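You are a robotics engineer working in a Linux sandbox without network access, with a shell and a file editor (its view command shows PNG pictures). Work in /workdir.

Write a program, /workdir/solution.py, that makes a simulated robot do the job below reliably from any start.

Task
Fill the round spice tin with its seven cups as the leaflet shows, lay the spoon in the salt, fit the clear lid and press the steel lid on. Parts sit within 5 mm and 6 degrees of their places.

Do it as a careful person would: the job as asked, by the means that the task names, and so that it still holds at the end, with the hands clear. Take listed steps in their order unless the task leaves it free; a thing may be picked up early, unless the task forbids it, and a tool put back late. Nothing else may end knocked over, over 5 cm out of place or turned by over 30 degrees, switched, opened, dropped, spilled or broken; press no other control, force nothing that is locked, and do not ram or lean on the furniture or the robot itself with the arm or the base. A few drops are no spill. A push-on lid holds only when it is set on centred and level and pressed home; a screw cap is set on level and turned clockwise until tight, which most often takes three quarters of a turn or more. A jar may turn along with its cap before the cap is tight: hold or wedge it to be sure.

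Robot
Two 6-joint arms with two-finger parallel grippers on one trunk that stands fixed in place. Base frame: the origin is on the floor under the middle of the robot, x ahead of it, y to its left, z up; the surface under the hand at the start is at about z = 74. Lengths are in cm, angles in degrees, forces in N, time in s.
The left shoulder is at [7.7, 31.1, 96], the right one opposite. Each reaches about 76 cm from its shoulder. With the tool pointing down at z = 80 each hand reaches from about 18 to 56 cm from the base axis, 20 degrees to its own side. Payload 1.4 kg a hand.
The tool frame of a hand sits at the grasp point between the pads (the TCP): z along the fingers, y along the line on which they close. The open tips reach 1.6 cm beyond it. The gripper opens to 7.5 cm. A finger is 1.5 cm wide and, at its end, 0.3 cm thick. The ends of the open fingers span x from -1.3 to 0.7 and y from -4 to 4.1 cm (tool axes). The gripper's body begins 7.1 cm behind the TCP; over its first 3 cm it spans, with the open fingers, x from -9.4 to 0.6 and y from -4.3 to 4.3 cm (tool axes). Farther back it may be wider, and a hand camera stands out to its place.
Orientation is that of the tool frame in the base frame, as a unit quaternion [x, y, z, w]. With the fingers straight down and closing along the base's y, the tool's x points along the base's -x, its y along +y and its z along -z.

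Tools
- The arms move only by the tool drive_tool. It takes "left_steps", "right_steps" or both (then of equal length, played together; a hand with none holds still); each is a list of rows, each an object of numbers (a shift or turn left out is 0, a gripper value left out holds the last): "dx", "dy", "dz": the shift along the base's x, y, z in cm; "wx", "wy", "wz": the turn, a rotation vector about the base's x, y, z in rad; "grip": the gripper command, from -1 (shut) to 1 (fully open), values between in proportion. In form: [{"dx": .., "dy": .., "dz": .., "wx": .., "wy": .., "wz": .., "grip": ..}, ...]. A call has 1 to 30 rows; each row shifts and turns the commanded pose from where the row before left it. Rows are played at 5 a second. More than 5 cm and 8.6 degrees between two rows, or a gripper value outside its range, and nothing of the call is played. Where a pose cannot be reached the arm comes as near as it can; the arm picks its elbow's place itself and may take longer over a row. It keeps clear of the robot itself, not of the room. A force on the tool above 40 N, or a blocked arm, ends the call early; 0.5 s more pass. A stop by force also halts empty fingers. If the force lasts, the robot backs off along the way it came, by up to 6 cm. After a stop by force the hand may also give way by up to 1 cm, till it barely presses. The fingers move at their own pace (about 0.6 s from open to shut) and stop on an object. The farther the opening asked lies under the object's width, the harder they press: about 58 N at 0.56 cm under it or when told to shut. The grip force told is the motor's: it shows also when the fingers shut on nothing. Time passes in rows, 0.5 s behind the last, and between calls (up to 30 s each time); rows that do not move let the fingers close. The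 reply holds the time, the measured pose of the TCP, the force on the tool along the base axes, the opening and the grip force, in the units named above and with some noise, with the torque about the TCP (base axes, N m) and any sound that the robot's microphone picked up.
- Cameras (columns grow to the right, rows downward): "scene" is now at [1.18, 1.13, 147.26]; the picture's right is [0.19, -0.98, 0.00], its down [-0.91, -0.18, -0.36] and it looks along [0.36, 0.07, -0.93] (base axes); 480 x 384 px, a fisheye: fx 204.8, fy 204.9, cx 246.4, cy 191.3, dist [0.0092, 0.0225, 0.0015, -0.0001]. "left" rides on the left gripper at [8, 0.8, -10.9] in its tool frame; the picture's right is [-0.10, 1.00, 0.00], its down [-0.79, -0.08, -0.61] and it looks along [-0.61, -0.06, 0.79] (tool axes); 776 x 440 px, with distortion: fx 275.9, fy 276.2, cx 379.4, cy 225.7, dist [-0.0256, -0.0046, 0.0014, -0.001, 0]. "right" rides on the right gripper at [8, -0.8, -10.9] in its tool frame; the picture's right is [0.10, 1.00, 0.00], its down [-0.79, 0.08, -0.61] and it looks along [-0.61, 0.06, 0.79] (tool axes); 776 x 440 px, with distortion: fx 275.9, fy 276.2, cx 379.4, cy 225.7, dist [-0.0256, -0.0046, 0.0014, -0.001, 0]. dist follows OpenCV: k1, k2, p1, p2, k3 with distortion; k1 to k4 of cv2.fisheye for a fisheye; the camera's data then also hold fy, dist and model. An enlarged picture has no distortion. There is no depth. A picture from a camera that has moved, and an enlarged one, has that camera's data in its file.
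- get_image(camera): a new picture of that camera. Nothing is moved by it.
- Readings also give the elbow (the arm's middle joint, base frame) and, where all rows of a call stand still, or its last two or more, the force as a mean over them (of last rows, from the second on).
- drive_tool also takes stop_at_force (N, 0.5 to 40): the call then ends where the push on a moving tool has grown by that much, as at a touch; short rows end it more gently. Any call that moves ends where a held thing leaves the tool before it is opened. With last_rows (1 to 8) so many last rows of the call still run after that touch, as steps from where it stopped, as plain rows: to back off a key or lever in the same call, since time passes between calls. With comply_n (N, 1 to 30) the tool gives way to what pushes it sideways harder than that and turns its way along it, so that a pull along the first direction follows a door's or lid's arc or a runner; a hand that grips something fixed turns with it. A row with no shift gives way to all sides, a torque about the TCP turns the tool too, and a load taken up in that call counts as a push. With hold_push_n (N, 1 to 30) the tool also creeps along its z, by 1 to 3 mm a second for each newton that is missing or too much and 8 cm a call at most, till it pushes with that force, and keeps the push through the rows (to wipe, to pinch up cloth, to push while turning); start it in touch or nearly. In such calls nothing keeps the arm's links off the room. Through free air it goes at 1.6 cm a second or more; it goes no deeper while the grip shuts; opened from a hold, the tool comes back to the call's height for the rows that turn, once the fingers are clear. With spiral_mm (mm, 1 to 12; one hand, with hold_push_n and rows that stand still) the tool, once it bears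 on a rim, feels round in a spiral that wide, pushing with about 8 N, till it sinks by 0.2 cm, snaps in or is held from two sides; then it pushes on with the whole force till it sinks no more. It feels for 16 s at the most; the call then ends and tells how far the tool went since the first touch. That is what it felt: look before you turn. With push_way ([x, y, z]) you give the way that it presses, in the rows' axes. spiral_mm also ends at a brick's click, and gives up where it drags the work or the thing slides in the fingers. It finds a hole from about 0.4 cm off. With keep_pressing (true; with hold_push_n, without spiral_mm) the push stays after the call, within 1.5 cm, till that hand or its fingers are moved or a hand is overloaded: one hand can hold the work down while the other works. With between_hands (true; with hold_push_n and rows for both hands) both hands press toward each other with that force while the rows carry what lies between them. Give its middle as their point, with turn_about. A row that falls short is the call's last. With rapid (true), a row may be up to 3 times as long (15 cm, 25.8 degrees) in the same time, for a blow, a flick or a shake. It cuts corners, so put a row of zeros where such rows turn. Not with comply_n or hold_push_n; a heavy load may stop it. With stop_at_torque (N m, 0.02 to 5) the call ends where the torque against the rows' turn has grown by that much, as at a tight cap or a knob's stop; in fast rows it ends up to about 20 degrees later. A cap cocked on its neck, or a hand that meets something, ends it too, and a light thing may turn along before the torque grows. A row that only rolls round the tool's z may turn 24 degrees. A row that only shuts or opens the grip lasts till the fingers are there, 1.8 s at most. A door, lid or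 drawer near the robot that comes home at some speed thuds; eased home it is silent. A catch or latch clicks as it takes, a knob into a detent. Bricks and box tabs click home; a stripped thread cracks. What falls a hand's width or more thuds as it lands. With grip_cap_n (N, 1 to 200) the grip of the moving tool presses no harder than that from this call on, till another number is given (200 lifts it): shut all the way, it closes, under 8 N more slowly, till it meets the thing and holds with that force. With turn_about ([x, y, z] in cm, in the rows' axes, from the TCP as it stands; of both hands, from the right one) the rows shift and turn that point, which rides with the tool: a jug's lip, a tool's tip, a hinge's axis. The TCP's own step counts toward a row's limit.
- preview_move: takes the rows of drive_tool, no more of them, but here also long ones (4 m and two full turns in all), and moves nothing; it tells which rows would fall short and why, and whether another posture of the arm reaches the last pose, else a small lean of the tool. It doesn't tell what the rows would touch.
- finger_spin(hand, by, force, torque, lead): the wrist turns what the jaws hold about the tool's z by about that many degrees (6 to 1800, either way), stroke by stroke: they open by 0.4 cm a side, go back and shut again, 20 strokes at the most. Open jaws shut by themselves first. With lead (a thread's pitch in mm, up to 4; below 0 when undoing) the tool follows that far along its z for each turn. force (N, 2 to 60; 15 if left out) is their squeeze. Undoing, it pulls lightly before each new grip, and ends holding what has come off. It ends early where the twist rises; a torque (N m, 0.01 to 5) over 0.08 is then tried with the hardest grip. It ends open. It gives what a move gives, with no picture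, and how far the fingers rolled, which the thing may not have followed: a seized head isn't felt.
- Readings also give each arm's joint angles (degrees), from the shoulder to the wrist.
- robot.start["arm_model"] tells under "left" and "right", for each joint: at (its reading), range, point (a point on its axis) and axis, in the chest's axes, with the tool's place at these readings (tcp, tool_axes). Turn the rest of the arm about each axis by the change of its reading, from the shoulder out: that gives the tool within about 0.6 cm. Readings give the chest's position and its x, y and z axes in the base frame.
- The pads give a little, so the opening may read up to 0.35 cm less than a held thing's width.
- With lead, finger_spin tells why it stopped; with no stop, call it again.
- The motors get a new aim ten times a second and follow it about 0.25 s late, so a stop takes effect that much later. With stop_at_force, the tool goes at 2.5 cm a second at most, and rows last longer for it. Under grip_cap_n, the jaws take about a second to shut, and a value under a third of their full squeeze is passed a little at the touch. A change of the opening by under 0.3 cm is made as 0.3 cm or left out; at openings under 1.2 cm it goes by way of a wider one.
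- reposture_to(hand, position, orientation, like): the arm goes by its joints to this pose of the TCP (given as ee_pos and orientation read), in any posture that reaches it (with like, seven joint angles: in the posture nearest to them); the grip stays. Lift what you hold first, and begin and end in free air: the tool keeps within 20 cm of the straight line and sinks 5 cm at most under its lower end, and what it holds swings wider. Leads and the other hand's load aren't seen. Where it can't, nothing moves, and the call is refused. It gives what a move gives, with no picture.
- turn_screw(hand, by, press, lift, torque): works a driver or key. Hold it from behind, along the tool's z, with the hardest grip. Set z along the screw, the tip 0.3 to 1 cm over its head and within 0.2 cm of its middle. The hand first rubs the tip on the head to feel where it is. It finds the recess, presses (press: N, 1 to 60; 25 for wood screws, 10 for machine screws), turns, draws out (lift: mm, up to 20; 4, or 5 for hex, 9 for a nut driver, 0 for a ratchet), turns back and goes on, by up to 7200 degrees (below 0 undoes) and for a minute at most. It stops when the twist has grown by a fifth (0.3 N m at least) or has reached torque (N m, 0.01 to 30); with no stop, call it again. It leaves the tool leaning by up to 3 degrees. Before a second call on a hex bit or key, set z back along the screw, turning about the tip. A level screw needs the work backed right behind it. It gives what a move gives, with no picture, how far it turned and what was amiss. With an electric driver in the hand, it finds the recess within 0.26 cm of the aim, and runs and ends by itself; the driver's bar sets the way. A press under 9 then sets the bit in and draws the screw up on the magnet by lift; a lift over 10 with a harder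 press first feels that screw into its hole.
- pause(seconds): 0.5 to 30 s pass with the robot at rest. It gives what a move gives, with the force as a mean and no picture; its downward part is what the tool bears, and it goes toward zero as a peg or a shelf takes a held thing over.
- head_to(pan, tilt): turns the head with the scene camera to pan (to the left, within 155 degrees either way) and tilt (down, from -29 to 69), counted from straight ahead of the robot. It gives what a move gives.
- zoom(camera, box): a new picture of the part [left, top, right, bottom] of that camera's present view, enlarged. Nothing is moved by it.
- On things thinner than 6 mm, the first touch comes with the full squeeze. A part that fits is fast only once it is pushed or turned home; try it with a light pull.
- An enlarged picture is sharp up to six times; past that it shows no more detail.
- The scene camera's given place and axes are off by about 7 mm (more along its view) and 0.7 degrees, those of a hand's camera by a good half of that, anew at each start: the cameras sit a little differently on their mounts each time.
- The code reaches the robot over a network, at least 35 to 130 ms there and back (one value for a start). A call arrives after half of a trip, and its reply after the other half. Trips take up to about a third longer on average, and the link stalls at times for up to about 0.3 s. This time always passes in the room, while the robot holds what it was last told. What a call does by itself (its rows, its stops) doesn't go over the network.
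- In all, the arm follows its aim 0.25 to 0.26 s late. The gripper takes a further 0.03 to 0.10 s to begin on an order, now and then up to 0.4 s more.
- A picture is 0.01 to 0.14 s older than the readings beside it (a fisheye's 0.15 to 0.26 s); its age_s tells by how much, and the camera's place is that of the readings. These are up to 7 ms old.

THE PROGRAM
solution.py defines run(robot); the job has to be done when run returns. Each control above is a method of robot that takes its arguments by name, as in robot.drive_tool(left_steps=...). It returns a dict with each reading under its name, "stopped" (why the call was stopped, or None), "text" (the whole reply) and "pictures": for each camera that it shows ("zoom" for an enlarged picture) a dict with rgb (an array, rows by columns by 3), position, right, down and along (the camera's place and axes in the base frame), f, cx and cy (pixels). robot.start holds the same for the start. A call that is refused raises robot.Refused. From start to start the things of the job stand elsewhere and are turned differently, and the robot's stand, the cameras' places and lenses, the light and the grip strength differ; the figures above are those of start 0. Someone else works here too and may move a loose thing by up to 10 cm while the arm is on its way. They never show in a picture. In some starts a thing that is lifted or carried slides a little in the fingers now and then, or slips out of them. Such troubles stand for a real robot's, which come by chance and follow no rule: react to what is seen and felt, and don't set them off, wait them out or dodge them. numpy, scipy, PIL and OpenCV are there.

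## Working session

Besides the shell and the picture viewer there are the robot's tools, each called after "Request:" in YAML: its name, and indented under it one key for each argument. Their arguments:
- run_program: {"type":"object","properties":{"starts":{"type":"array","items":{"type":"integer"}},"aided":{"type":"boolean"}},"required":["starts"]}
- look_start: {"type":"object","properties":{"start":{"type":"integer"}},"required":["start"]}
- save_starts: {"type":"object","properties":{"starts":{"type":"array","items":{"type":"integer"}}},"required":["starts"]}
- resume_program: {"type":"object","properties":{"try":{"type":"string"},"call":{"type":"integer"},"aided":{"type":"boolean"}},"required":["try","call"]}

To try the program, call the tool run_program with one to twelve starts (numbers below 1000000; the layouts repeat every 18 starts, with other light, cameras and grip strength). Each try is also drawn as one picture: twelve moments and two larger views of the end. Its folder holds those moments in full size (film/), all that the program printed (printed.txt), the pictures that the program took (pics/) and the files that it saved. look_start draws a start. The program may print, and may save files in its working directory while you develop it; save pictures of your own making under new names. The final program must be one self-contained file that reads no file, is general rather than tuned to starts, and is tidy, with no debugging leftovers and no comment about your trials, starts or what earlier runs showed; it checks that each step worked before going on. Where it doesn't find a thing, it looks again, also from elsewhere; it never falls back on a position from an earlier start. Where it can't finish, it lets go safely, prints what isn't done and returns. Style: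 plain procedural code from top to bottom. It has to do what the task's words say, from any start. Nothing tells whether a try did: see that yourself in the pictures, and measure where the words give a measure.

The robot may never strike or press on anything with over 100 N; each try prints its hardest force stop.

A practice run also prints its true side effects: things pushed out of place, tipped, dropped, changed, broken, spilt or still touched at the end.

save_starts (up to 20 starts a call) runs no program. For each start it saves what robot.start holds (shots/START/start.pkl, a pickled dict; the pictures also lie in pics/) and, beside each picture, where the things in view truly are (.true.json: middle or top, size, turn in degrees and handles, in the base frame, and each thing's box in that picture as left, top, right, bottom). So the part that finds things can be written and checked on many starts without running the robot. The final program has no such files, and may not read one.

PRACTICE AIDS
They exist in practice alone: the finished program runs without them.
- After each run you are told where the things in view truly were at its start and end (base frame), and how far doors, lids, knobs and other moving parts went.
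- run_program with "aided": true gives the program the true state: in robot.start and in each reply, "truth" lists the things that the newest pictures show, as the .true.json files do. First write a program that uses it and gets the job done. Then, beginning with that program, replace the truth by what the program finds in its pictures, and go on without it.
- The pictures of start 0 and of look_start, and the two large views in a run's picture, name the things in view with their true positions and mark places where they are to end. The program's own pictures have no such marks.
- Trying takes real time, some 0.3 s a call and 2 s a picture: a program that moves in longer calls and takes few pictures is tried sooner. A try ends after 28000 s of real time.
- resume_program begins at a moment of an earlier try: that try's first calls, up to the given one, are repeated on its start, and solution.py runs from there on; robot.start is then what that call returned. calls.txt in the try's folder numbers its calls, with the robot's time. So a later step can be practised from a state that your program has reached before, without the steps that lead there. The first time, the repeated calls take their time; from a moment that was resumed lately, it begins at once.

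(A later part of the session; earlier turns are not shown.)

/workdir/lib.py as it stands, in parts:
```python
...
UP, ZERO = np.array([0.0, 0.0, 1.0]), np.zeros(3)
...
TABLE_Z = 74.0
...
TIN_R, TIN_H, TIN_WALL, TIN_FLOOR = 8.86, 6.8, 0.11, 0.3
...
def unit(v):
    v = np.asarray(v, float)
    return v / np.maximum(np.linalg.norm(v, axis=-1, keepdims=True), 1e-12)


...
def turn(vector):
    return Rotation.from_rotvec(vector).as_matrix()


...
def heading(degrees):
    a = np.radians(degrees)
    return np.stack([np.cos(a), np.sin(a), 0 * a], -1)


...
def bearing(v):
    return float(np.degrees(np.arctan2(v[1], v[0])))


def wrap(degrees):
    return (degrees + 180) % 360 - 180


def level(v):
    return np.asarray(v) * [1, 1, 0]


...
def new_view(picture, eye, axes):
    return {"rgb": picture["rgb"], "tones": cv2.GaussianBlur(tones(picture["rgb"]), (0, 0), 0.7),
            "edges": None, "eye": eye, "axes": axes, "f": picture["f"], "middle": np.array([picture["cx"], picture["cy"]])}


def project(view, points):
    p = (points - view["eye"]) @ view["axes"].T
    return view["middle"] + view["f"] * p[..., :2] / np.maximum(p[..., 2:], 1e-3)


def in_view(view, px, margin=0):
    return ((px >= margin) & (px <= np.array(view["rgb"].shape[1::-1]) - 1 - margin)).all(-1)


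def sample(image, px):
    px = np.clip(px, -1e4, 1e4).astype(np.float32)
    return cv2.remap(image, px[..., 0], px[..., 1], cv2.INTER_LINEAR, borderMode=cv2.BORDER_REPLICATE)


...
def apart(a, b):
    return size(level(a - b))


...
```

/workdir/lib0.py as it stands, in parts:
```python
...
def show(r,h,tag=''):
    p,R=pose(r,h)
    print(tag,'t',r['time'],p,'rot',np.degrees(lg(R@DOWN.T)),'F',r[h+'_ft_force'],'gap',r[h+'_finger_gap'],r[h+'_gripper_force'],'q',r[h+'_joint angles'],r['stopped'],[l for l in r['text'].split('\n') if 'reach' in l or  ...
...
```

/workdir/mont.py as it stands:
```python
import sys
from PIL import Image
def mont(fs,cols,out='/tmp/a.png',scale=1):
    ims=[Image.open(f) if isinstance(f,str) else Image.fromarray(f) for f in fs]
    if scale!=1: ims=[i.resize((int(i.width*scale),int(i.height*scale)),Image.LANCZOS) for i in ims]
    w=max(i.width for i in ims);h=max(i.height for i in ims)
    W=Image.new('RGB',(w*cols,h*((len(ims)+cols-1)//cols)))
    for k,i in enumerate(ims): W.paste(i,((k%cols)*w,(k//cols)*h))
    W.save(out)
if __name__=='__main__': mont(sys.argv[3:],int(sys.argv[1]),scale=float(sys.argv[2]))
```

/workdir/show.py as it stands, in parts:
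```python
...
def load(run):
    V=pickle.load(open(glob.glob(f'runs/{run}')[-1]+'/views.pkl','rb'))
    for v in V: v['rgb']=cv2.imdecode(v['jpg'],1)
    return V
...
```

```bash
cd /workdir && cat src/25_survey.py src/05_dbg.txt build.py lg.sh show.py
```

```text
# ---------------------------------------------------------------- the head camera

def scene_view(w, points):
    head = w["lens"]["scene"]
    picture = zoom_on(w, "scene", head["position"], camera_axes(head), points)
    view = new_view(picture, picture["position"] - w["head_error"], camera_axes(picture))
    keep(view)  #DBG
    return view


def plan_view(eye, views):
    """The whole table, as a camera at the head's place would show it looking straight down."""
    x, y = np.mgrid[SURVEY_X[1]:SURVEY_X[0]:-0.09, SURVEY_Y[1]:SURVEY_Y[0]:-0.09]
    points, rgb = np.stack([x, y, 0 * x + 77], -1), np.zeros(x.shape + (3,), np.uint8)
    inmost = np.full(x.shape, -1e9)
    for view in views:
        px = project(view, points)
        inside = np.minimum(px, np.array(view["rgb"].shape[1::-1]) - px).min(-1)
        rgb[inside > inmost] = sample(view["rgb"], px)[inside > inmost]
        inmost = np.maximum(inside, inmost)
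    picture = {"rgb": rgb, "f": (eye[2] - 77) / 0.09,
               "cx": (SURVEY_Y[1] - eye[1]) / 0.09, "cy": (SURVEY_X[1] - eye[0]) / 0.09}
    return new_view(picture, eye, -np.eye(3)[[1, 0, 2]])


def at_height(view, px, z):
    """The point at this height that a pixel shows."""
    ray = np.r_[(px - view["middle"]) / view["f"], 1] @ view["axes"]
    return view["eye"] + ray * (z - view["eye"][2]) / ray[2]


def peaks(score, count, apart):
    """The pixels where a map is highest, one from each hill."""
    score, found = score.copy(), []
    for _ in range(count):
        found.append(np.unravel_index(score.argmax(), score.shape)[::-1])
        cv2.circle(score, [int(v) for v in found[-1]], apart, -9, -1)
    return np.array(found)


def likely_places(plan, kind, z, count, yaws=(0,)):
    """Where in the plan view a thing's outline, in one of these headings, meets most edges."""
    maps, middle, scores = widened(edge_maps(plan), 3), np.array([45, 10, z]), []
    maps = maps - 0.5 * np.array([cv2.blur(m, (21, 21)) for m in maps])
    pad = np.pad(maps, ((0, 0), (130, 130), (130, 130)))
    for yaw in yaws:
        outline = outline_of(new_thing(kind, middle, spin(yaw)))
        points, _, across = edges_of(plan, outline[::max(len(outline) // 40, 1)] * [[1], [1], [0]])
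        spots = np.round((project(plan, points) - project(plan, middle)) / 2).astype(int) + 130
        scores.append(sum(pad[way, v:v + maps.shape[1], u:u + maps.shape[2]]
                          for way, (u, v) in zip(way_of(across), spots)))
    return [new_thing(kind, at_height(plan, 2 * np.array([u, v]), z), spin(yaws[np.argmax([s[v, u] for s in scores])]))
            for u, v in peaks(np.max(scores, 0), count, 18)]


def slid_to(view, thing, z):
    """The thing, moved along the line of sight to this height."""
    return dict(thing, centre=at_height(view, project(view, thing["centre"]), z))


def tone_round(view, thing, radii):
    return tone_at(view, np.concatenate([circle(thing["centre"], thing["rot"][:, 2], r, 24) for r in radii]))


def on_wood(view, thing, radii):
    return tone_round(view, thing, radii)[1] < WOOD


def best_fit(view, guesses, limits, least):
    best = max((fit_thing(view, guess, limits) for guess in guesses), key=lambda t: t["cover"], default=None)
    return best if best and best["cover"] > least else None


def apart(a, b):
    return size(level(a - b))


def in_tin(w, place):
    return apart(place, w["tin"]["centre"]) < TIN_R


def beyond_board(w, places):
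    """How far places lie outside the board's edge; below 0 they are on it."""
    return np.abs((places - w["board"]["centre"]) @ w["board"]["rot"][:, :2]).max(-1) - BOARD_HALF


def ground_at(w, place):
    return TABLE_Z + BOARD_H * (beyond_board(w, place) < 0)


def bare_spots(w, plan):
    """Spots on the board, and on the table from its near corner to the tin, that show bare wood."""
    board, steps = w["board"], np.linspace(-1, 1, 5) * (BOARD_HALF - 4.5)
    tin_y = (w["tin"]["centre"] - board["centre"]) @ board["rot"][:, 1]
    spots = [[x, y, 0] for x in steps for y in steps]
    spots += [[1 - BOARD_HALF, y * np.sign(tin_y), -BOARD_H] for y in np.arange(BOARD_HALF + 5, abs(tin_y) + 5, 4)]
    spots = board["centre"] + spots @ board["rot"].T
    woods = [sample(plan["tones"], project(plan, circle(spot, UP, 3.6, 24))[None])[0, :, 1] < WOOD for spot in spots]
    return [spot for spot, wood in zip(spots, woods) if wood.mean() > 0.8]


def find_tin(w, plan):
    """Find the tin and the board; the tin's known height also tells how high the camera is."""
    guesses = [guess for guess in likely_places(plan, "tin", TABLE_Z + TIN_H, 3)
               if "tin" not in w or apart(guess["centre"], w["tin"]["centre"]) < 13]
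    tin = best_fit(plan, guesses, (1, 1, 2.5, 0, 0, 0), 0.45)
    if not tin:
        return False
    w["head_error"] = (tin["centre"][2] - TABLE_Z - TIN_H) * UP
    plan["eye"] = plan["eye"] - w["head_error"]
    w["tin"] = dict(tin, centre=tin["centre"] - w["head_error"])
    guesses = [guess for guess in likely_places(plan, "board", TABLE_Z + BOARD_H, 3, range(-45, 45, 3))
               if on_wood(plan, guess, (4, 8, 12))]
    board = best_fit(plan, guesses[:1], (1, 1, 1, 0, 0, 3), 0.3)
    if board:
        w["board"] = slid_to(plan, board, TABLE_Z + BOARD_H)
        w["spots"] = bare_spots(w, plan)
    return bool(board)


def find_cups(w, plan):
    """Find the seven cups by their rims and tell them apart by the colours of their spices."""
    cups = [fit_thing(plan, guess, (0.7, 0.7, 1.2, 22, 22, 0)) for guess in likely_places(plan, "cup", 78.4, 16)
            if in_tin(w, guess["centre"]) or on_wood(plan, guess, (3.5, 4.2))]
    seen = np.array([tone_round(plan, cup, (0.6, 1.2, 1.7)) for cup in cups]).reshape(-1, 3)
    doubt, cast = np.array([max(0.6 - cup["cover"], 0) for cup in cups]), ZERO
    for _ in range(3):
        errors = seen - np.array([SPICE_TONES[name] for name in CUPS])[:, None]
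        costs = np.linalg.norm((errors - cast) * [0.4, 1, 1.5], axis=-1) + doubt + 0.02 * np.arange(len(cups))
        names, chosen = linear_sum_assignment(costs)
        cast = np.median(errors[names, chosen], 0)
    dbg("cups", costs[names, chosen], chosen, np.array([cups[k]["cover"] for k in chosen]), cast)  #DBG
    w["cups"] = {}
    for name, k in zip(names, chosen):
        cup = cups[k]
        if costs[name, k] > 0.65:
            continue
        if in_tin(w, cup["centre"]):
            cup = slid_to(plan, cup, TABLE_Z + TIN_FLOOR + CUP_H)
            if tilt_of(cup) < 9:
                cup = fit_thing(plan, new_thing("cup", cup["centre"]), (0.4, 0.4, 0, 0, 0, 0))
        elif tilt_of(cup) > 7:
            cup = slid_to(plan, cup, TABLE_Z + BOARD_H / 2 + CUP_H)
        else:
            cup = slid_to(plan, new_thing("cup", cup["centre"]), ground_at(w, cup["centre"]) + CUP_H)
        w["cups"][CUPS[name]] = cup
    return len(w["cups"]) == len(CUPS)


def grey_patches(view, place, count):
    """Points at the height of a place where the picture has grey patches the size of the spoon's bowl."""
    scale = view["f"] / ((place - view["eye"]) @ view["axes"][2])
    blue = cv2.GaussianBlur(view["tones"][..., 1], (0, 0), 0.25 * scale)
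    patches = cv2.morphologyEx(blue, cv2.MORPH_TOPHAT, np.ones((int(2.6 * scale) | 1,) * 2, np.uint8))
    patches = cv2.GaussianBlur(patches, (0, 0), 0.35 * scale)
    return [at_height(view, px, place[2]) for px in peaks(patches, count, int(1.5 * scale))]


def fit_spoon(view, bowls, yaws, depth, outline):
    """The spoon with its bowl at one of these places, by its outline and by the grey within its bowl."""
    guesses = [dict(new_thing("spoon", bowl, spin(yaw) @ turn([roll, 0, 0])), outline=outline)
               for bowl in bowls for yaw in yaws for roll in (-0.7, 0, 0.7)]
    spoons = [fit_thing(view, guess, (0.6, 0.6, depth, 24, 18, 18)) for guess in guesses]
    for spoon in spoons:
        out = heading(np.linspace(45, 315, 24)) @ spoon["rot"].T
        inside, outside = sample(view["tones"], project(view, spoon["centre"] + [0.8 * out, 1.35 * out]))[..., 1]
        spoon["cover"] = 0.7 * spoon["cover"] + 0.3 * np.clip((inside - outside) / 0.3, 0, 1).mean()
    best = max(spoons, key=lambda spoon: spoon["cover"], default=None)
    return best if best and best["cover"] > 0.55 else None


def find_spoon(w, plan):
    """Find the spoon on the board or on the table round the board and the tin."""
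    bowls = [bowl for bowl in grey_patches(plan, w["board"]["centre"] + 0.5 * UP, 90)
             if TIN_R + 1 < apart(bowl, w["tin"]["centre"]) and (beyond_board(w, bowl) < 14
                                                                or apart(bowl, w["tin"]["centre"]) < 24)
             and on_wood(plan, new_thing("spoon", bowl), (1.8, 2.4))
             and all(apart(bowl, cup["centre"]) > CUP_R + 2 for cup in w["cups"].values())]
    w["spoon"] = fit_spoon(plan, bowls[:3], range(0, 360, 30), 0.1, SPOON_TOP)
    return bool(w["spoon"])


def find_lid(w, plan, kind):
    """Find a lid that lies outside the tin."""
    guesses = [guess for guess in likely_places(plan, kind, TABLE_Z + 0.5 + LIDS[kind]["top"], 4)
               if apart(guess["centre"], w["tin"]["centre"]) > 2 * TIN_R - 2]
    guesses = [guess for guess in guesses if has_knob(plan, guess, kind)]
    w[kind] = best_fit(plan, guesses, (1, 1, 1.5, 4, 4, 0), 0.5)
    return bool(w[kind])


def has_knob(view, lid, kind):
    knob = dict(lid, centre=lid["centre"] + 0.6 * LIDS[kind]["knob"] * UP)
    return tone_round(view, knob, (0.3, 0.6))[0] < tone_round(view, knob, (2.5, 3.5))[0] - 0.2


def survey(w, find=None, *what):
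    """Picture the whole table and find the tin and what is asked for; if need be, with the head turned."""
    for hand in HANDS:
        park(w, w[hand])
    for pan, tilt in HEAD_POSES:
        if w["head"] != (pan, tilt):
            w["robot"].head_to(pan=pan, tilt=tilt)
            w["robot"].pause(seconds=0.5)
            w["head"], w["lens"]["scene"] = (pan, tilt), w["robot"].get_image(camera="scene")["pictures"]["scene"]
        w["head_error"] = ZERO
        tiles = [scene_view(w, np.array([[x + a, y + b, 77.0] for a in (-1, 18, 37) for b in (-1, 18, 37)]))
                 for x in range(*SURVEY_X, 36) for y in range(*SURVEY_Y, 36)]
        del VIEWS[-8:]  #DBG
        plan = plan_view(tiles[0]["eye"], tiles)
        keep(plan)  #DBG
        if find_tin(w, plan) and (not find or find(w, plan, *what)):
            return True
        dbg("SURVEY FAILED")  #DBG
    return False
import pickle, time, traceback
np.set_printoptions(precision=2, suppress=True, linewidth=220)
VIEWS = []
LOG = []
WW = {}
def keep(view):
    view["marks"] = []
    d = {k: x for k, x in view.items() if k not in ('tones', 'rgb', 'edges')}
    d['jpg'] = cv2.imencode('.jpg', view['rgb'], [cv2.IMWRITE_JPEG_QUALITY, 93, cv2.IMWRITE_JPEG_SAMPLING_FACTOR, cv2.IMWRITE_JPEG_SAMPLING_FACTOR_444])[1]
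    VIEWS.append(d)
def dbg(*a):
    t = WW['w']['reply']['time'] if WW and 'reply' in WW['w'] else 0
    LOG.append('%6.1f v%-3d ' % (t, len(VIEWS)) + ' '.join(('%.2f' % x if isinstance(x, float) else str(x)) for x in a))
    with open('log.txt', 'a') as f: f.write(LOG[-1] + '\n')
def dump():
    pickle.dump(VIEWS, open('views.pkl', 'wb'))
MODEL = {'left': {'at': [-33.03, 5.07, 0.0, 101.58, 72.81, 90.42, -33.05], 'range': [[-148.0, 173.0], [-88.0, 118.0], [0.0, 0.0], [2.0, 175.0], [-88.0, 88.0], [2.0, 178.0], [-118.0, 118.0]], 'point': [[6.0, 30.0, -4.09], [7.68, 31.09, 0.0], [7.68, 31.09, 0.0], [9.63, 32.36, 26.3], [30.75, 46.09, 25.02], [34.12, 48.28, 17.66], [30.83, 46.17, 14.09]], 'axis': [[0.0, 0.0, -1.0], [-0.545, 0.8384, 0.0], [0.0, 0.0, 0.0], [-0.545, 0.8384, 0.0], [-0.545, 0.8384, 0.0], [0.8384, 0.545, 0.0094], [-0.0039, -0.0112, 0.9999]], 'slides': [False, False, False, False, False, False, False], 'tcp': [26.48, 46.32, 0.98], 'tool_axes': [[-1.0, 0.0003, -0.0039], [0.0003, 0.9999, 0.0112], [0.0039, 0.0112, -0.9999]]}, 'right': {'at': [31.77, 17.0, 0.0, 87.02, 75.86, 89.55, 31.88], 'range': [[-148.0, 173.0], [-88.0, 118.0], [0.0, 0.0], [2.0, 175.0], [-88.0, 88.0], [2.0, 178.0], [-118.0, 118.0]], 'point': [[6.0, -30.0, -4.09], [7.7, -28.94, 0.0], [7.7, -28.94, 0.0], [14.26, -24.88, 25.25], [35.71, -11.6, 25.13], [39.08, -9.52, 17.74], [35.71, -11.57, 14.2]], 'axis': [[0.0, 0.0, 1.0], [-0.5265, 0.8502, 0.0], [0.0, 0.0, 0.0], [-0.5265, 0.8502, 0.0], [-0.5265, 0.8502, 0.0], [-0.8502, -0.5265, -0.002], [-0.0025, 0.0078, -1.0]], 'slides': [False, False, False, False, False, False, False], 'tcp': [31.28, -11.46, 1.11], 'tool_axes': [[-1.0, 0.0019, 0.0025], [0.002, 1.0, 0.0078], [-0.0025, 0.0078, -1.0]]}}
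class Patched:
    def __init__(self, robot):
        self.r = robot
        pics = {}
        for c in ("scene", "left", "right"):
            reply = robot.get_image(camera=c); pics[c] = reply["pictures"][c]
        self.start = dict(robot.start, **robot.pause(seconds=0.5))
        self.start.update(arm_model=MODEL, pictures=pics)
    def __getattr__(self, k): return getattr(self.r, k)
def run(robot):
    try:
        if "arm_model" not in robot.start or len(robot.start.get("pictures", {})) < 3: robot = Patched(robot)
        real_run(robot)
    except BaseException:
        dbg(traceback.format_exc()); print(traceback.format_exc()[-900:])
    import resource
    dbg('END', 'mem', resource.getrusage(resource.RUSAGE_SELF).ru_maxrss // 1024, 'cpu', time.process_time())
    dump()
import sys,glob,re
final='--final' in sys.argv
extra=[a for a in sys.argv[1:] if a.endswith('.py')]
s=''.join(open(f).read() for f in sorted(glob.glob('src/*.py')))
if final:
    s='\n'.join(l for l in s.split('\n') if '#DBG' not in l)
else:
    s+=''.join('\n\n'+open(f).read() for f in extra)
    s=s.replace('def run(robot):','def real_run(robot):')+'\n\n'+open('src/05_dbg.txt').read()
open('lib.py' if '--lib' in sys.argv else 'solution.py','w').write(s)
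#!/bin/bash
# lg.sh RUN FROM-REGEX [N]
grep -vE "creep| go |gap " runs/$1/log.txt | awk -v p="$2" '$0~p{f=1} f' | sed -E 's/ tin \[[^]]*\]$//; s/ +/ /g' | cut -c1-${4:-170} | head -${3:-60}
import sys,pickle,cv2,numpy as np,glob
from mont import mont
def load(run):
    V=pickle.load(open(glob.glob(f'runs/{run}')[-1]+'/views.pkl','rb'))
    for v in V: v['rgb']=cv2.imdecode(v['jpg'],1)
    return V
def draw(v,label='',marks=True,W=640,H=480):
    im=(255*(v['rgb']/255.)**0.7).astype(np.uint8); k=min(W/im.shape[1],H/im.shape[0])
    im=cv2.resize(im,None,fx=k,fy=k,interpolation=cv2.INTER_AREA if k<1 else cv2.INTER_CUBIC)
    if marks:
      for px,good in v.get('marks',[]):
        for p,g in zip(px+v['middle'],good):
            if np.abs(p).max()<5000: cv2.circle(im,tuple(np.round((p+.5)*k-.5).astype(int)),1,(0,255,0) if g else (255,0,255),-1)
    cv2.putText(im,label,(4,16),0,0.6,(255,255,0),2)
    return im
if __name__=='__main__':
    V=load(sys.argv[1]); cols=int(sys.argv[2]); W=1560//cols
    ids=[]
    for a in sys.argv[3:]:
        if a=='n': continue
        ids+=list(range(int(a.split('-')[0]),int(a.split('-')[-1])+1))
    mont([draw(V[i-1],f'v{i}','n' not in sys.argv,W,int(W*.7)) for i in ids if i<=len(V)],cols)
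```

```bash
cd /workdir && ls runs | tail -8; ./lg.sh 018_start18 "==== fennel" 62 190
```

```text
017_start13
017_start2
017_start6
018_start18
018_start19
018_start22
018_start25
019_start22
 149.2 v22 ==== fennel cup right pitch 30 yaw 0 w 5.4 [-0.35 0. 0.82] room 0.60 [48.04 6.36 78.8 ] 40 -> [39.53 -8.3 78.6 ] 115 TIN
 162.1 v23 fingers right [ 0.4 0.09 -0.16] [0.43]
 162.1 v24 fix [-0.55 -2.04 -0.63] [-6.04 -2.62 -0. ] cover 1.00
 167.6 v25 fix [ 0.05 0.06 -0.21] [ 0.07 -0.31 -0. ] cover 1.00
 167.6 v25 stage 3.50 0.40 est [47.92 6.24 81.39]
 167.6 v25 truth [47.89 6.24 78.8 ] 0 -90.00
 169.1 v26 fix [ 0.03 -0.03 0.01] [0. 0.01 0. ] cover 1.00
 169.1 v26 stage 1.60 0.20 est [48.02 6.22 80.02]
 169.1 v26 truth [47.89 6.24 78.8 ] 0 -90.00
 171.3 v27 fix [ 0.11 -0.15 -0.04] [ 0.02 0.07 -0. ] cover 1.00
 171.3 v27 stage 1.60 0.09 est [48.08 6.28 80.31]
 171.3 v27 truth [47.89 6.24 78.8 ] 0 -90.00
 177.9 v27 truth [47.89 6.24 78.8 ] 0 -90.00
 184.2 v27 truth [47.99 6.34 83.4 ] 0 -90.00
 184.2 v28 held [-0.23 -0.01 -0.27] [-0.18 -0.33 -0. ] cover 0.92 5.24
 188.3 v29 fix [-0.64 -0.96 -0.25] [-4.26 -2.29 0. ] cover 0.73
 188.3 v30 held [ 0.01 0. -0. ] [0.01 0.03 0. ] cover 0.93 5.24
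 188.3 v30 room now 0.49 short -0.05 120.00
 192.8 v31 fix [ 0.72 0. -0.25] [-0.34 -0.9 -0. ] cover 0.70
 192.8 v32 held [ 0. -0. -0.] [-0.01 0.05 0. ] cover 0.91 5.24
 192.8 v32 stage 7.40 0.65 est [40.16 -8.22 85.38]
 192.8 v32 truth [39.89 -8.46 85.4 ] 1 -8.00
 195.3 v33 fix [ 0.1 -0.01 -0.04] [ 0.1 0.01 -0. ] cover 0.69
 195.3 v34 held [-0.01 0. 0.01] [-0.03 -0.08 -0. ] cover 0.89 5.24
 195.3 v34 stage 7.40 0.18 est [39.59 -8.13 85.78]
 195.3 v34 truth [39.29 -8.36 85.7 ] 1 -8.00
 198.2 v35 fix [0.01 0.03 0.01] [-0.2 -0.28 0. ] cover 0.73
 198.2 v36 held [ 0. 0. -0.] [0.08 0.01 0. ] cover 0.92 5.24
 198.2 v36 stage 4.70 0.15 est [39.43 -8.19 82.9 ]
 198.2 v36 truth [39.09 -8.46 83. ] 1 -8.00
 203.6 v37 fix [-0.03 0.01 -0.02] [-0.11 -0.08 0. ] cover 0.71
 203.6 v38 held [-0. -0. 0.01] [-0.01 -0.01 -0. ] cover 0.92 5.24
 203.6 v38 stage 4.70 0.18 est [39.52 -8.12 83.07]
 203.6 v38 truth [39.19 -8.36 83.1 ] 1 -8.00
 206.0 v39 fix [-0.01 0.01 -0.03] [0.21 0.15 0. ] cover 0.72
 206.0 v40 held [ 0. 0. -0.] [ 0. 0.01 -0. ] cover 0.91 5.24
 206.0 v40 stage 4.70 0.04 est [39.57 -8.29 82.99]
 206.0 v40 truth [39.29 -8.56 83. ] 1 -8.00
 210.7 v41 fix [ 0.06 -0.05 0.05] [0.28 0.31 0. ] cover 0.64
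 210.7 v41 stage 1.50 0.04 est [39.49 -8.27 79.8 ]
 210.7 v41 truth [39.19 -8.56 79.8 ] 1 -8.00
 215.4 v41 down [ 0.01 -0.07 -0.04] est [39.54 -8.36 78.22]
 215.4 v41 truth [39.19 -8.46 78.3 ] 0 -8.00
 217.2 v41 truth [39.19 -8.46 78.3 ] 0 -8.00
 224.8 v41 truth [39.19 -8.46 78.3 ] 0 -8.00
 235.4 v42 cups [0.11 0.11 0.02 0.17 0.05 0.15 0.13] [5 4 0 2 1 6 3] [0.62 0.68 0.79 0.68 0.9 0.82 0.8 ] [-0.02 -0.15 0. ]
 235.4 v42 SURVEY [ 42.4 -13.26 80.8 ] 0.80 sal [ 0.2 -0.19] 0.62 fen [-0.36 -0.11] 0.62
 235.4 v42 ==== chilli cup left pitch 20 yaw 0 w 5.4 [-0.21 0. 0.75] room 0.60 [58.57 25.07 78. ] -5 -> [43.53 5.96 78.8 ] -30 STOP
 246.3 v43 fingers left [-0.18 -0.19 0.25] [0.5]
 246.3 v44 fix [-0.39 -0.57 -0.19] [ 1.15 2.03 -0. ] cover 1.00
 252.8 v45 fix [-0. -0.04 0.02] [ 0.03 -0.11 -0. ] cover 1.00
 252.8 v45 stage 3.50 0.14 est [58.59 24.93 81.56]
 252.8 v45 truth [58.3 24.94 78. ] 0 -12.00
 255.5 v46 fix [-0.01 -0.11 0.02] [-0.05 -0. -0. ] cover 1.00
 255.5 v46 stage 1.60 0.16 est [58.44 25.01 79.42]
 255.5 v46 truth [58.3 24.94 78. ] 0 -12.00
 261.9 v46 truth [58.2 24.94 78.1 ] 1 -13.00
 268.5 v46 truth [58.3 24.94 82.7 ] 0 -13.00
 268.5 v47 held [-0.23 -0.02 -0.39] [-0.01 -0.44 0. ] cover 0.95 5.30
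 276.5 v47 ground [ 0.13 -0.1 0.15] time: 276.5|left_ee_pos: [43.96, 6.57, 79.13]|left_orientation: [0.256, 0.951, -0.045, 0.168]|left_ft_force: [-0.9, 0.4, 3.8]|left_mean force: [-0.56, 0.4
 276.5 v47 truth [43.5 5.64 78.9 ] 2 -37.00
 278.3 v47 truth [43.5 5.64 78.8 ] 0 -37.00
```

```bash
cd /workdir && grep -E "PRESS" -A1 runs/018_start18/log.txt | cut -c1-400; grep -E "PRESS" -A1 runs/018_start25/log.txt | cut -c1-400; tail -30 runs/018_start18/calls.txt | cut -c1-200
```

```text
1848.1 v290 PRESS 3 [-0.03 -0.12  1.7 ] 5.03 [-1.2, -0.7, 6.7] None ["right joints allow a turn about the tool's z of: [210.0, -30.0]"]
1848.1 v290    truth [ 38.44 -12.62  81.25] 0 -160.00 tin [39.5, -11.4, 77.4]
1853.7 v290 PRESS 30 [-0.09 -0.06  1.18] 3.42 [-4.7, 0.8, 29.8] None ["right joints allow a turn about the tool's z of: [210.0, -30.0]"]
1853.7 v290    truth [ 38.44 -12.62  81.25] 0 -160.00 tin [39.5, -11.4, 77.4]
1859.3 v290 PRESS 30 [-0.11 -0.12  0.96] 2.96 [-6.0, 2.1, 31.6] None ["right joints allow a turn about the tool's z of: [210.0, -30.0]"]
1859.3 v290    truth [ 38.34 -12.62  81.25] 0 -160.00 tin [39.6, -11.4, 77.4]
1864.9 v290 PRESS 3 [ 0.03 -0.12  1.63] 3.89 [-2.7, 0.6, 6.0] None ["right joints allow a turn about the tool's z of: [210.0, -30.0]"]
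1864.9 v290    truth [ 38.34 -12.62  81.25] 0 -160.00 tin [39.6, -11.4, 77.4]
1170.5 v174 PRESS 3 [-0.1   0.04  1.85] 10.27 [3.8, 0.0, 7.2] None ["right joints allow a turn about the tool's z of: [120.0, -120.0]"]
1170.5 v174    truth [ 50.33 -24.2   81.25] 0 51.00 tin [50.5, -23.7, 77.4]
1176.1 v174 PRESS 30 [-0.11  0.07  1.35] 10.95 [-5.8, -1.4, 30.2] None ["right joints allow a turn about the tool's z of: [120.0, -120.0]", 'heard: snap']
1176.1 v174    truth [ 50.23 -24.2   81.15] 0 51.00 tin [50.6, -23.7, 77.4]
1181.7 v174 PRESS 30 [-0.15  0.08  1.16] 10.83 [-6.5, -1.6, 30.7] None ["right joints allow a turn about the tool's z of: [120.0, -120.0]"]
1181.7 v174    truth [ 50.23 -24.2   81.15] 0 51.00 tin [50.6, -23.7, 77.4]
1187.4 v174 PRESS 3 [-0.09  0.04  1.7 ] 11.07 [-4.4, 0.0, 6.2] None ["right joints allow a turn about the tool's z of: [120.0, -120.0]"]
1187.4 v174    truth [ 50.23 -24.2   81.15] 0 51.00 tin [50.6, -23.7, 77.4]
1477 1818.3 s zoom
1478 1825.2 s drive_tool
1479 1826.9 s drive_tool
1480 1827.0 s zoom
1481 1831.2 s drive_tool
1482 1832.2 s drive_tool
1483 1833.4 s drive_tool
1484 1834.6 s drive_tool
1485 1835.6 s drive_tool
1486 1836.8 s drive_tool
1487 1836.8 s zoom
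1488 1838.4 s drive_tool
1489 1839.3 s drive_tool
1490 1839.4 s zoom
1491 1840.6 s drive_tool
1492 1841.6 s drive_tool
1493 1842.5 s drive_tool
1494 1848.1 s drive_tool
1495 1853.7 s drive_tool
1496 1859.3 s drive_tool
1497 1864.9 s drive_tool
1498 1865.9 s drive_tool
1499 1866.8 s drive_tool
1500 1868.0 s drive_tool
1501 1869.0 s drive_tool
1502 1870.0 s drive_tool
1503 1876.6 s drive_tool
1504 1878.4 s drive_tool
1505 1880.2 s drive_tool
1506 1880.2 s zoom
```

```bash
cd /workdir && python3 show.py 018_start18 2 29 39 40 41; ./lg.sh 018_start18 "==== salt" 60 150 | grep -E "stage|truth|down|SURVEY|====" | head -34
```

```text
 15.3 v1 ==== salt cup right pitch 20 yaw 0 w 5.4 [-0.56 0. 0.75] room 0.59 [26.3 22.11 78.4 ] 70 -> [ 42.39 -13.26 78.6 ] 25 TIN
 48.3 v4 stage 3.50 0.31 est [26.52 22.07 81.38]
 48.3 v4 truth [26.09 21.64 78.8 ] 0 -97.00
 50.8 v4 truth [26.09 21.64 78.8 ] 0 -97.00
 54.9 v4 truth [26.09 21.64 78.8 ] 0 -97.00
 67.8 v5 SURVEY [ 42.38 -13.24 80.8 ] 0.76
 67.8 v5 ==== salt cup left pitch 30 yaw 0 w 5.4 [0. 0. 0.82] room 0.60 [26.18 22. 78.8 ] 55 -> [ 42.38 -13.24 78.6 ] -50 TIN
 86.1 v8 stage 3.50 0.23 est [25.97 21.99 82.06]
 86.1 v8 truth [26.08 21.66 78.8 ] 0 -97.00
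 88.6 v9 stage 1.60 0.20 est [26.02 22.11 80.25]
 88.6 v9 truth [26.08 21.66 78.8 ] 0 -97.00
 89.8 v10 stage 1.60 0.06 est [26.14 22.03 80.31]
 89.8 v10 truth [26.08 21.66 78.8 ] 0 -97.00
 96.0 v10 truth [25.98 21.76 78.8 ] 0 -97.00
 102.5 v10 truth [25.98 21.76 83.3 ] 0 -97.00
 111.3 v15 stage 7.40 0.17 est [ 42.41 -13.41 85.77]
 111.3 v15 truth [ 42.38 -13.44 85.7 ] 0 158.00
 114.2 v17 stage 4.70 0.16 est [ 42.31 -13.11 82.81]
 114.2 v17 truth [ 42.38 -13.14 82.8 ] 0 158.00
 116.8 v19 stage 4.70 0.05 est [ 42.43 -13.25 82.95]
 116.8 v19 truth [ 42.48 -13.24 82.9 ] 0 158.00
 121.4 v20 stage 1.50 0.17 est [ 42.36 -13.08 79.62]
 121.4 v20 truth [ 42.38 -13.04 79.6 ] 0 158.00
 124.6 v21 stage 1.50 0.05 est [ 42.41 -13.2 79.79]
 124.6 v21 truth [ 42.48 -13.24 79.8 ] 0 158.00
 128.8 v21 down [ 0.16 -0.13 0.1 ] est [ 42.54 -13.37 78.35]
 128.8 v21 truth [ 42.58 -13.44 78.3 ] 0 158.00
 130.4 v21 truth [ 42.58 -13.44 78.3 ] 0 158.00
 137.2 v21 truth [ 42.58 -13.44 78.3 ] 0 158.00
 149.2 v22 SURVEY [ 42.39 -13.26 80.8 ] 0.76 sal [ 0.2 -0.19] 0.62
 149.2 v22 ==== fennel cup right pitch 30 yaw 0 w 5.4 [-0.35 0. 0.82] room 0.60 [48.04 6.36 78.8 ] 40 -> [39.53 -8.3 78.6 ] 115 TIN
 167.6 v25 stage 3.50 0.40 est [47.92 6.24 81.39]
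 167.6 v25 truth [47.89 6.24 78.8 ] 0 -90.00
```

View /tmp/a.png

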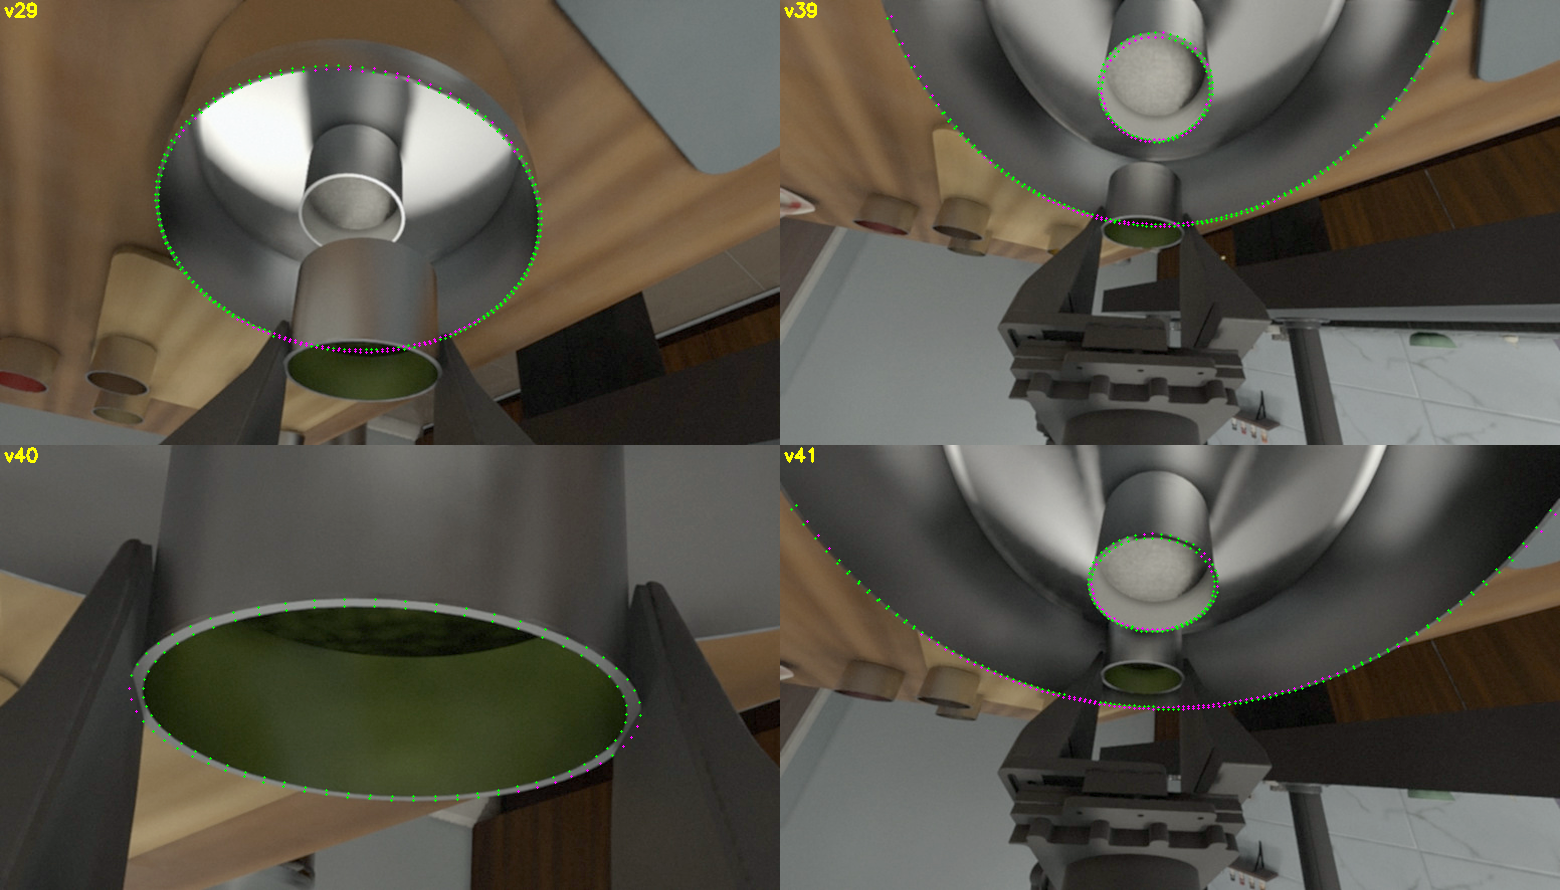

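```bash
cd /workdir && python3 build.py --lib && cat > t30.py <<'E'
import sys,re,pickle,time
from lib import *
import show
def bearing_error(view, plan, tin, mode):
    ground = level(tin) + (TABLE_Z+0.3) * UP + np.arange(10, 40, 0.25)[:, None, None] * heading(np.arange(0, 360, 0.25))
    steps=[]
    for v in (view, plan):
        px = project(v, ground)
        tone = cv2.GaussianBlur(sample(v["tones"], px), (0, 0), mode[0])
        step = np.roll(tone, 2, 1) - np.roll(tone, -2, 1)
        way = unit(level(ground - v["eye"]))
        # hidden behind the tin
        hid = np.zeros(px.shape[:2],bool)
        for z in np.linspace(0.3, TIN_H+.3, 6):
            p = ground + (v["eye"]-ground)*(z-0.3)/(v["eye"][2]-ground[0,0,2])
            hid |= np.linalg.norm(level(p-tin),axis=-1) < TIN_R+0.7
        ok = in_view(v, px, 8) & ~hid
        steps.append(step / (np.linalg.norm(step, axis=-1, keepdims=True) + mode[1]) * ok[...,None])
    shifts=np.arange(-40,41)
    s=np.array([(steps[0]*np.roll(steps[1],-k,1)).sum() for k in shifts])/np.sqrt((steps[0]**2).sum()*((steps[1]*(steps[0]!=0))**2).sum()+1e-9)
    return shifts[s.argmax()]/4, s.max(), np.median(s)
for run in sys.argv[1:]:
    V=show.load(run); plan=None
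    L=open(f'runs/{run}/log.txt').read().split('\n')
    last=None
    for i,l in enumerate(L):
        m=re.match(r'\s*[\d.]+ v(\d+)\s+(.*)',l)
        if not m: continue
        v,t=int(m[1]),m[2]
        if t.startswith('SURVEY [') :
            tin=np.array(t.split('[')[1].split(']')[0].split(),float); P=V[v-1]; plan=new_view(dict(rgb=P['rgb'],f=P['f'],cx=P['middle'][0],cy=P['middle'][1]),P['eye'],P['axes'])
            plan['eye']=plan['eye']
        if t.startswith('===='): name=t[5:40]; intin='TIN' in t and 'cup' in t; seen=False; n=0
        if t.startswith('room now'): seen=True
        if t.startswith('fix'): fv=v; fix=t
        if t.startswith('stage 7.40') and intin and seen and n<2:
            n+=1
            if n==1 and L[i+1:i+12] and not any('stage 7.40' in x for x in L[i+1:i+12]): pass
            P=V[fv-1]; view=new_view(dict(rgb=P['rgb'],f=P['f'],cx=P['middle'][0],cy=P['middle'][1]),P['eye'],P['axes'])
            a=[np.array(x.split(']')[0].split(),float) for x in fix.split('[')[1:3]]
            R=turn(np.radians(a[1])); seenc=tin-a[0]
            view['eye']=tin+R@(view['eye']-seenc); view['axes']=view['axes']@R.T
            est=np.array(t.split('[')[1].split(']')[0].split(),float); tr=np.array(L[i+1].split('[')[1].split(']')[0].split(),float)
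            print(run[-2:],name,fv,'true %5.1f |'%wrap(bearing(tr-tin)-bearing(est-tin)) if apart(est,tin)>4 else '   -       |',*['%5.1f %.2f %.2f |'%bearing_error(view,plan,tin,m) for m in ((1.5,0.03),(3,0.02),(1.5,0.1))])
            n=2
E
python3 t30.py 018_start18 018_start19 018_start22 018_start25
```

```text
18 salt cup left pitch 30 yaw 0 w 5.4  14    -       |   0.8 0.21 0.01 |   0.5 0.27 0.02 |   0.8 0.21 -0.00 |
18 fennel cup right pitch 30 yaw 0 w 5 31 true   3.6 |   2.0 0.19 0.03 |   2.0 0.21 0.07 |   2.0 0.14 0.04 |
18 chilli cup right pitch 35 yaw 0 w 5 56 true  -0.2 |  -1.0 0.28 -0.00 |  -1.2 0.34 0.02 |  -1.0 0.24 0.01 |
18 turmeric cup right pitch 40 yaw 0 w 71 true  -0.1 |  -2.0 0.21 0.03 |  -1.5 0.32 0.05 |  -2.0 0.18 0.02 |
18 cumin cup left pitch 45 yaw 0 w 5.4 88 true   0.4 |   2.0 0.17 0.01 |   2.2 0.26 0.05 |   2.0 0.19 0.03 |
18 coriander cup right pitch 5 yaw 0 w 111 true   0.9 |  -1.2 0.32 -0.00 |  -1.2 0.36 0.04 |  -1.0 0.30 0.01 |
18 mustard cup left pitch 20 yaw 0 w 5 127 true   0.1 |   2.0 0.26 0.03 |   2.2 0.33 0.04 |   1.8 0.25 0.01 |
18 salt cup right pitch 15 yaw 0 w 5.4 158    -       |  -0.8 0.39 0.03 |  -0.8 0.54 0.03 |  -0.5 0.36 0.02 |
18 fennel cup right pitch 0 yaw 0 w 5. 171 true  -0.3 |   0.2 0.26 0.03 |   0.0 0.37 0.08 |   0.2 0.29 0.02 |
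18 salt cup right pitch 10 yaw 0 w 5.4 195    -       |  -1.2 0.43 0.01 |  -1.2 0.49 0.08 |  -1.2 0.44 0.02 |
18 coriander cup right pitch 15 yaw 0  219 true   0.4 |  -1.0 0.35 0.04 |  -1.0 0.39 0.10 |  -1.0 0.34 0.04 |
19 salt cup right pitch 25 yaw 0 w 5.4 10    -       |  -3.8 0.32 0.04 |  -4.0 0.47 0.07 |  -3.5 0.31 0.04 |
19 fennel cup right pitch 45 yaw 0 w 5 32 true  -1.7 |  -4.8 0.13 0.02 |  -4.8 0.13 0.04 |  -4.2 0.10 0.02 |
19 fennel cup right pitch 10 yaw 0 w 5 54 true   0.9 |  -0.2 0.37 0.02 |  -0.2 0.39 0.04 |  -0.2 0.37 0.01 |
25 salt cup right pitch 20 yaw 0 w 5.4 9    -       |  -0.2 0.52 -0.03 |  -0.2 0.59 0.03 |  -0.2 0.51 -0.03 |
25 fennel cup right pitch 45 yaw 0 w 5 22 true   0.5 |   5.2 0.09 0.01 |   5.5 0.16 0.06 |   5.2 0.09 0.02 |
25 chilli cup right pitch 45 yaw 0 w 5 46 true  -1.2 |  -1.0 0.32 0.01 |  -1.0 0.38 0.01 |  -0.8 0.28 0.01 |
25 turmeric cup right pitch 35 yaw 0 w 68 true  -0.2 |   0.5 0.34 -0.02 |   0.5 0.39 -0.00 |   0.5 0.32 -0.02 |
25 cumin cup right pitch 35 yaw 0 w 5. 91 true   0.7 |   0.2 0.24 0.01 |   0.2 0.32 0.02 |   0.0 0.23 0.02 |
25 coriander cup right pitch 5 yaw 0 w 111 true   0.2 |  -1.0 0.38 -0.00 |  -1.0 0.42 0.02 |  -1.0 0.36 0.00 |
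25 mustard cup right pitch 10 yaw 0 w  130 true  -0.3 |  -0.2 0.44 0.00 |  -0.2 0.49 0.08 |  -0.2 0.44 0.01 |
```

```bash
cd /workdir && cat > t31.py <<'E'
import sys,re,glob,numpy as np
for d in sorted(glob.glob('runs/01[0-8]_*')):
    try: L=open(d+'/log.txt').read().split('\n')
    except: continue
    out=[]; cur=None
    for l in L:
        t=re.sub(r'^\s*[\d.]+ v\d+\s+','',l)
        if t.startswith('===='):
            m=re.search(r'==== (.*?) (left|right) pitch (\S+)',t); cur=[m[1][:4],m[2][0],m[3]] if m and 'TIN' in t else None; tot=np.zeros(3); held=False
        elif cur and t.startswith('held') and not held: held=True; tot=np.zeros(3)
        elif cur and t.startswith('fix') and held: tot+=np.array(t.split('[')[2].split(']')[0].split(),float)
        elif cur and t.startswith('down'):
            if cur[0] not in('salt','fenn'): out.append('%s%s:%.1f'%(cur[1],cur[2],tot[2]))
            cur=None
    if out: print(d[5:],*sorted(out))
E
python3 t31.py; grep -E "====|SURVEY \[" runs/018_start18/log.txt | sed -E 's/ +/ /g' | cut -c1-230 | tail -22
```

```text
015_start3 l10:0.8 l15:-0.1 l15:-0.1 l15:0.4 l40:0.2 l40:0.7 l40:0.7 r10:-0.0 r10:0.1
017_start0 r-5:0.0
017_start13 r15:0.0
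017_start2 l35:0.0
018_start18 l20:-4.0 l45:-0.5 r-5:3.9 r0:3.8 r15:0.1 r35:1.1 r40:1.0 r5:3.4
018_start25 r-5:-0.2 r10:-0.2 r25:-0.1 r35:-0.1 r35:-0.2 r45:-0.4 r5:0.1
 922.6 v163 SURVEY [ 38.58 -12.71 80.8 ] 0.89 sal [0.16 0.2 ] 0.62 fen [-0.55 -0.03] 0.78 chi [-0.13 0.33] 0.92 tur [0.15 0.16] 0.88 cum [ 0.22 -0.05] 0.94 cor [ 0.41 -0.44] 0.96 mus [ 0.34 -0.41] 0.91
 922.6 v163 ==== fennel cup right pitch 0 yaw 0 w 5.4 [-0.25 0. 0.7 ] room 0.11 [35.17 -7.78 78.3 ] -60 -> [35.68 -7.75 78.6 ] -50 TIN
 998.4 v176 SURVEY [ 38.61 -12.71 80.8 ] 0.90 sal [0.16 0.19] 0.61 fen [-0.21 0.04] 0.78 chi [-0.12 0.33] 0.92 tur [0.14 0.15] 0.90 cum [ 0.21 -0.06] 0.94 cor [ 0.4 -0.45] 0.96 mus [ 0.34 -0.42] 0.90
 998.4 v176 ==== coriander cup right pitch 10 yaw 0 w 5.4 [-0.41 0. 0.71] room 0.08 [ 36.14 -18.12 78.3 ] -20 -> [ 35.94 -17.87 78.6 ] 65 TIN
1061.3 v182 SURVEY [ 38.29 -12.56 80.8 ] 0.86 sal [0.26 0.54] 0.59 fen [0.01 0.23] 0.79 chi [0.04 0.24] 0.88 tur [0.17 0.06] 0.86 cum [ 0.27 -0.01] 0.96 cor [0.73 0.54] 0.94 mus [ 0.37 -0.1 ] 0.88
1061.3 v182 ==== salt cup right pitch 5 yaw 0 w 5.4 [-0.33 0. 0.7 ] room -0.10 [ 38.55 -12.02 78.3 ] 60 -> [ 38.49 -12.36 78.6 ] 35 TIN
1110.4 v187 SURVEY [ 38.3 -12.56 80.8 ] 0.87 sal [0.25 0.53] 0.58 fen [-0. 0.24] 0.79 chi [0.04 0.26] 0.89 tur [0.22 0.05] 0.87 cum [ 0.26 -0.01] 0.93 cor [0.73 0.53] 0.94 mus [ 0.25 -0.13] 0.84
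1110.4 v187 ==== salt cup right pitch 10 yaw 0 w 5.4 [-0.41 0. 0.71] room -0.07 [ 38.55 -12.03 78.3 ] 60 -> [ 38.5 -12.36 78.6 ] 35 TIN
1185.6 v200 SURVEY [ 38.31 -12.57 80.8 ] 0.87 sal [0.12 0.19] 0.61 fen [-0.01 0.26] 0.77 chi [0.02 0.25] 0.91 tur [0.21 0.07] 0.87 cum [ 0.26 -0.01] 0.94 cor [0.6 0.16] 0.97 mus [ 0.2 -0.14] 0.87
1185.6 v200 ==== coriander cup right pitch 15 yaw 0 w 5.4 [0.22 0. 0.73] room -0.14 [ 36.05 -17.38 78.3 ] 15 -> [ 35.55 -17.64 78.6 ] -30 TIN
1232.4 v205 SURVEY [ 38.29 -12.59 80.8 ] 0.90 sal [0.14 0.21] 0.62 fen [0. 0.26] 0.77 chi [0.04 0.26] 0.91 tur [0.22 0.07] 0.86 cum [ 0.26 -0.01] 0.90 cor [0.6 0.17] 0.97 mus [ 0.16 -0.12] 0.86
1232.4 v205 ==== coriander cup right pitch 25 yaw 0 w 5.4 [-0.63 0. 0.78] room -0.10 [ 36.02 -17.39 78.3 ] 55 -> [ 35.49 -17.64 78.6 ] -30 TIN
1285.9 v211 SURVEY [ 38.3 -12.6 80.8] 0.90 sal [0.13 0.22] 0.63 fen [-0. 0.25] 0.78 chi [0.03 0.25] 0.91 tur [0.22 0.06] 0.88 cum [0.43 0.09] 0.93 cor [0.58 0.16] 0.99 mus [0.14 0.03] 0.88
1285.9 v211 ==== coriander cup right pitch 15 yaw 0 w 5.4 [-0.48 0. 0.73] room 0.03 [ 36.01 -17.4 78.3 ] 60 -> [ 35.44 -17.56 78.6 ] 60 TIN
1366.5 v227 SURVEY [ 38.29 -12.6 80.8 ] 0.90 sal [0.14 0.2 ] 0.61 fen [0. 0.26] 0.78 chi [0.04 0.26] 0.89 tur [0.21 0.07] 0.88 cum [0.45 0.12] 0.93 cor [-0.01 0.04] 1.00 mus [0.15 0.04] 0.86
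1400.9 v229 ==== little spice spoon right pitch -5 yaw -180 w 0.8 [-2.19 0. 0.91] room 0.46 [27.54 2.2 75.7 ] 145 -> [ 38.44 -11.26 77.35] -90 TIN
1478.4 v242 ==== little spice spoon left pitch 30 yaw 0 w 0.8 [1.91 0. 0. ] room 0.31 [ 38.24 -11.43 77.48] -103 -> [ 38.43 -11.28 77.35] -90 TIN
1530.9 v247 ==== little spice spoon left pitch 25 yaw 0 w 0.8 [1.99 0. 0.17] room 0.28 [ 38.16 -11.46 77.56] -105 -> [ 38.4 -11.28 77.35] -90 TIN
1599.3 v255 ==== little spice spoon left pitch 20 yaw 0 w 0.8 [2.07 0. 0.35] room -0.05 [ 38.58 -11.38 77.34] -79 -> [ 38.3 -11.37 77.35] -90 TIN
1662.6 v261 ==== clear inner lid right pitch 0 yaw 0 w 2.0 [0. 0. 2.2] room 0.60 [ 33.01 -57.71 75.06] -45 -> [ 38.29 -12.6 78.7 ] 30 TIN
1743.8 v277 ==== spice tin lid right pitch 0 yaw 0 w 2.0 [0. 0. 2.25] room 0.60 [ 45.05 -34.4 75.67] -5 -> [ 38.34 -12.62 81.25] -60 TIN
1818.3 v287 ==== spice tin lid right pitch 0 yaw 0 w 2.0 [0. 0. 2.25] room 0.60 [ 38.25 -12.59 81.4 ] 120 -> [ 38.25 -12.59 81.4 ] 120 TIN
```

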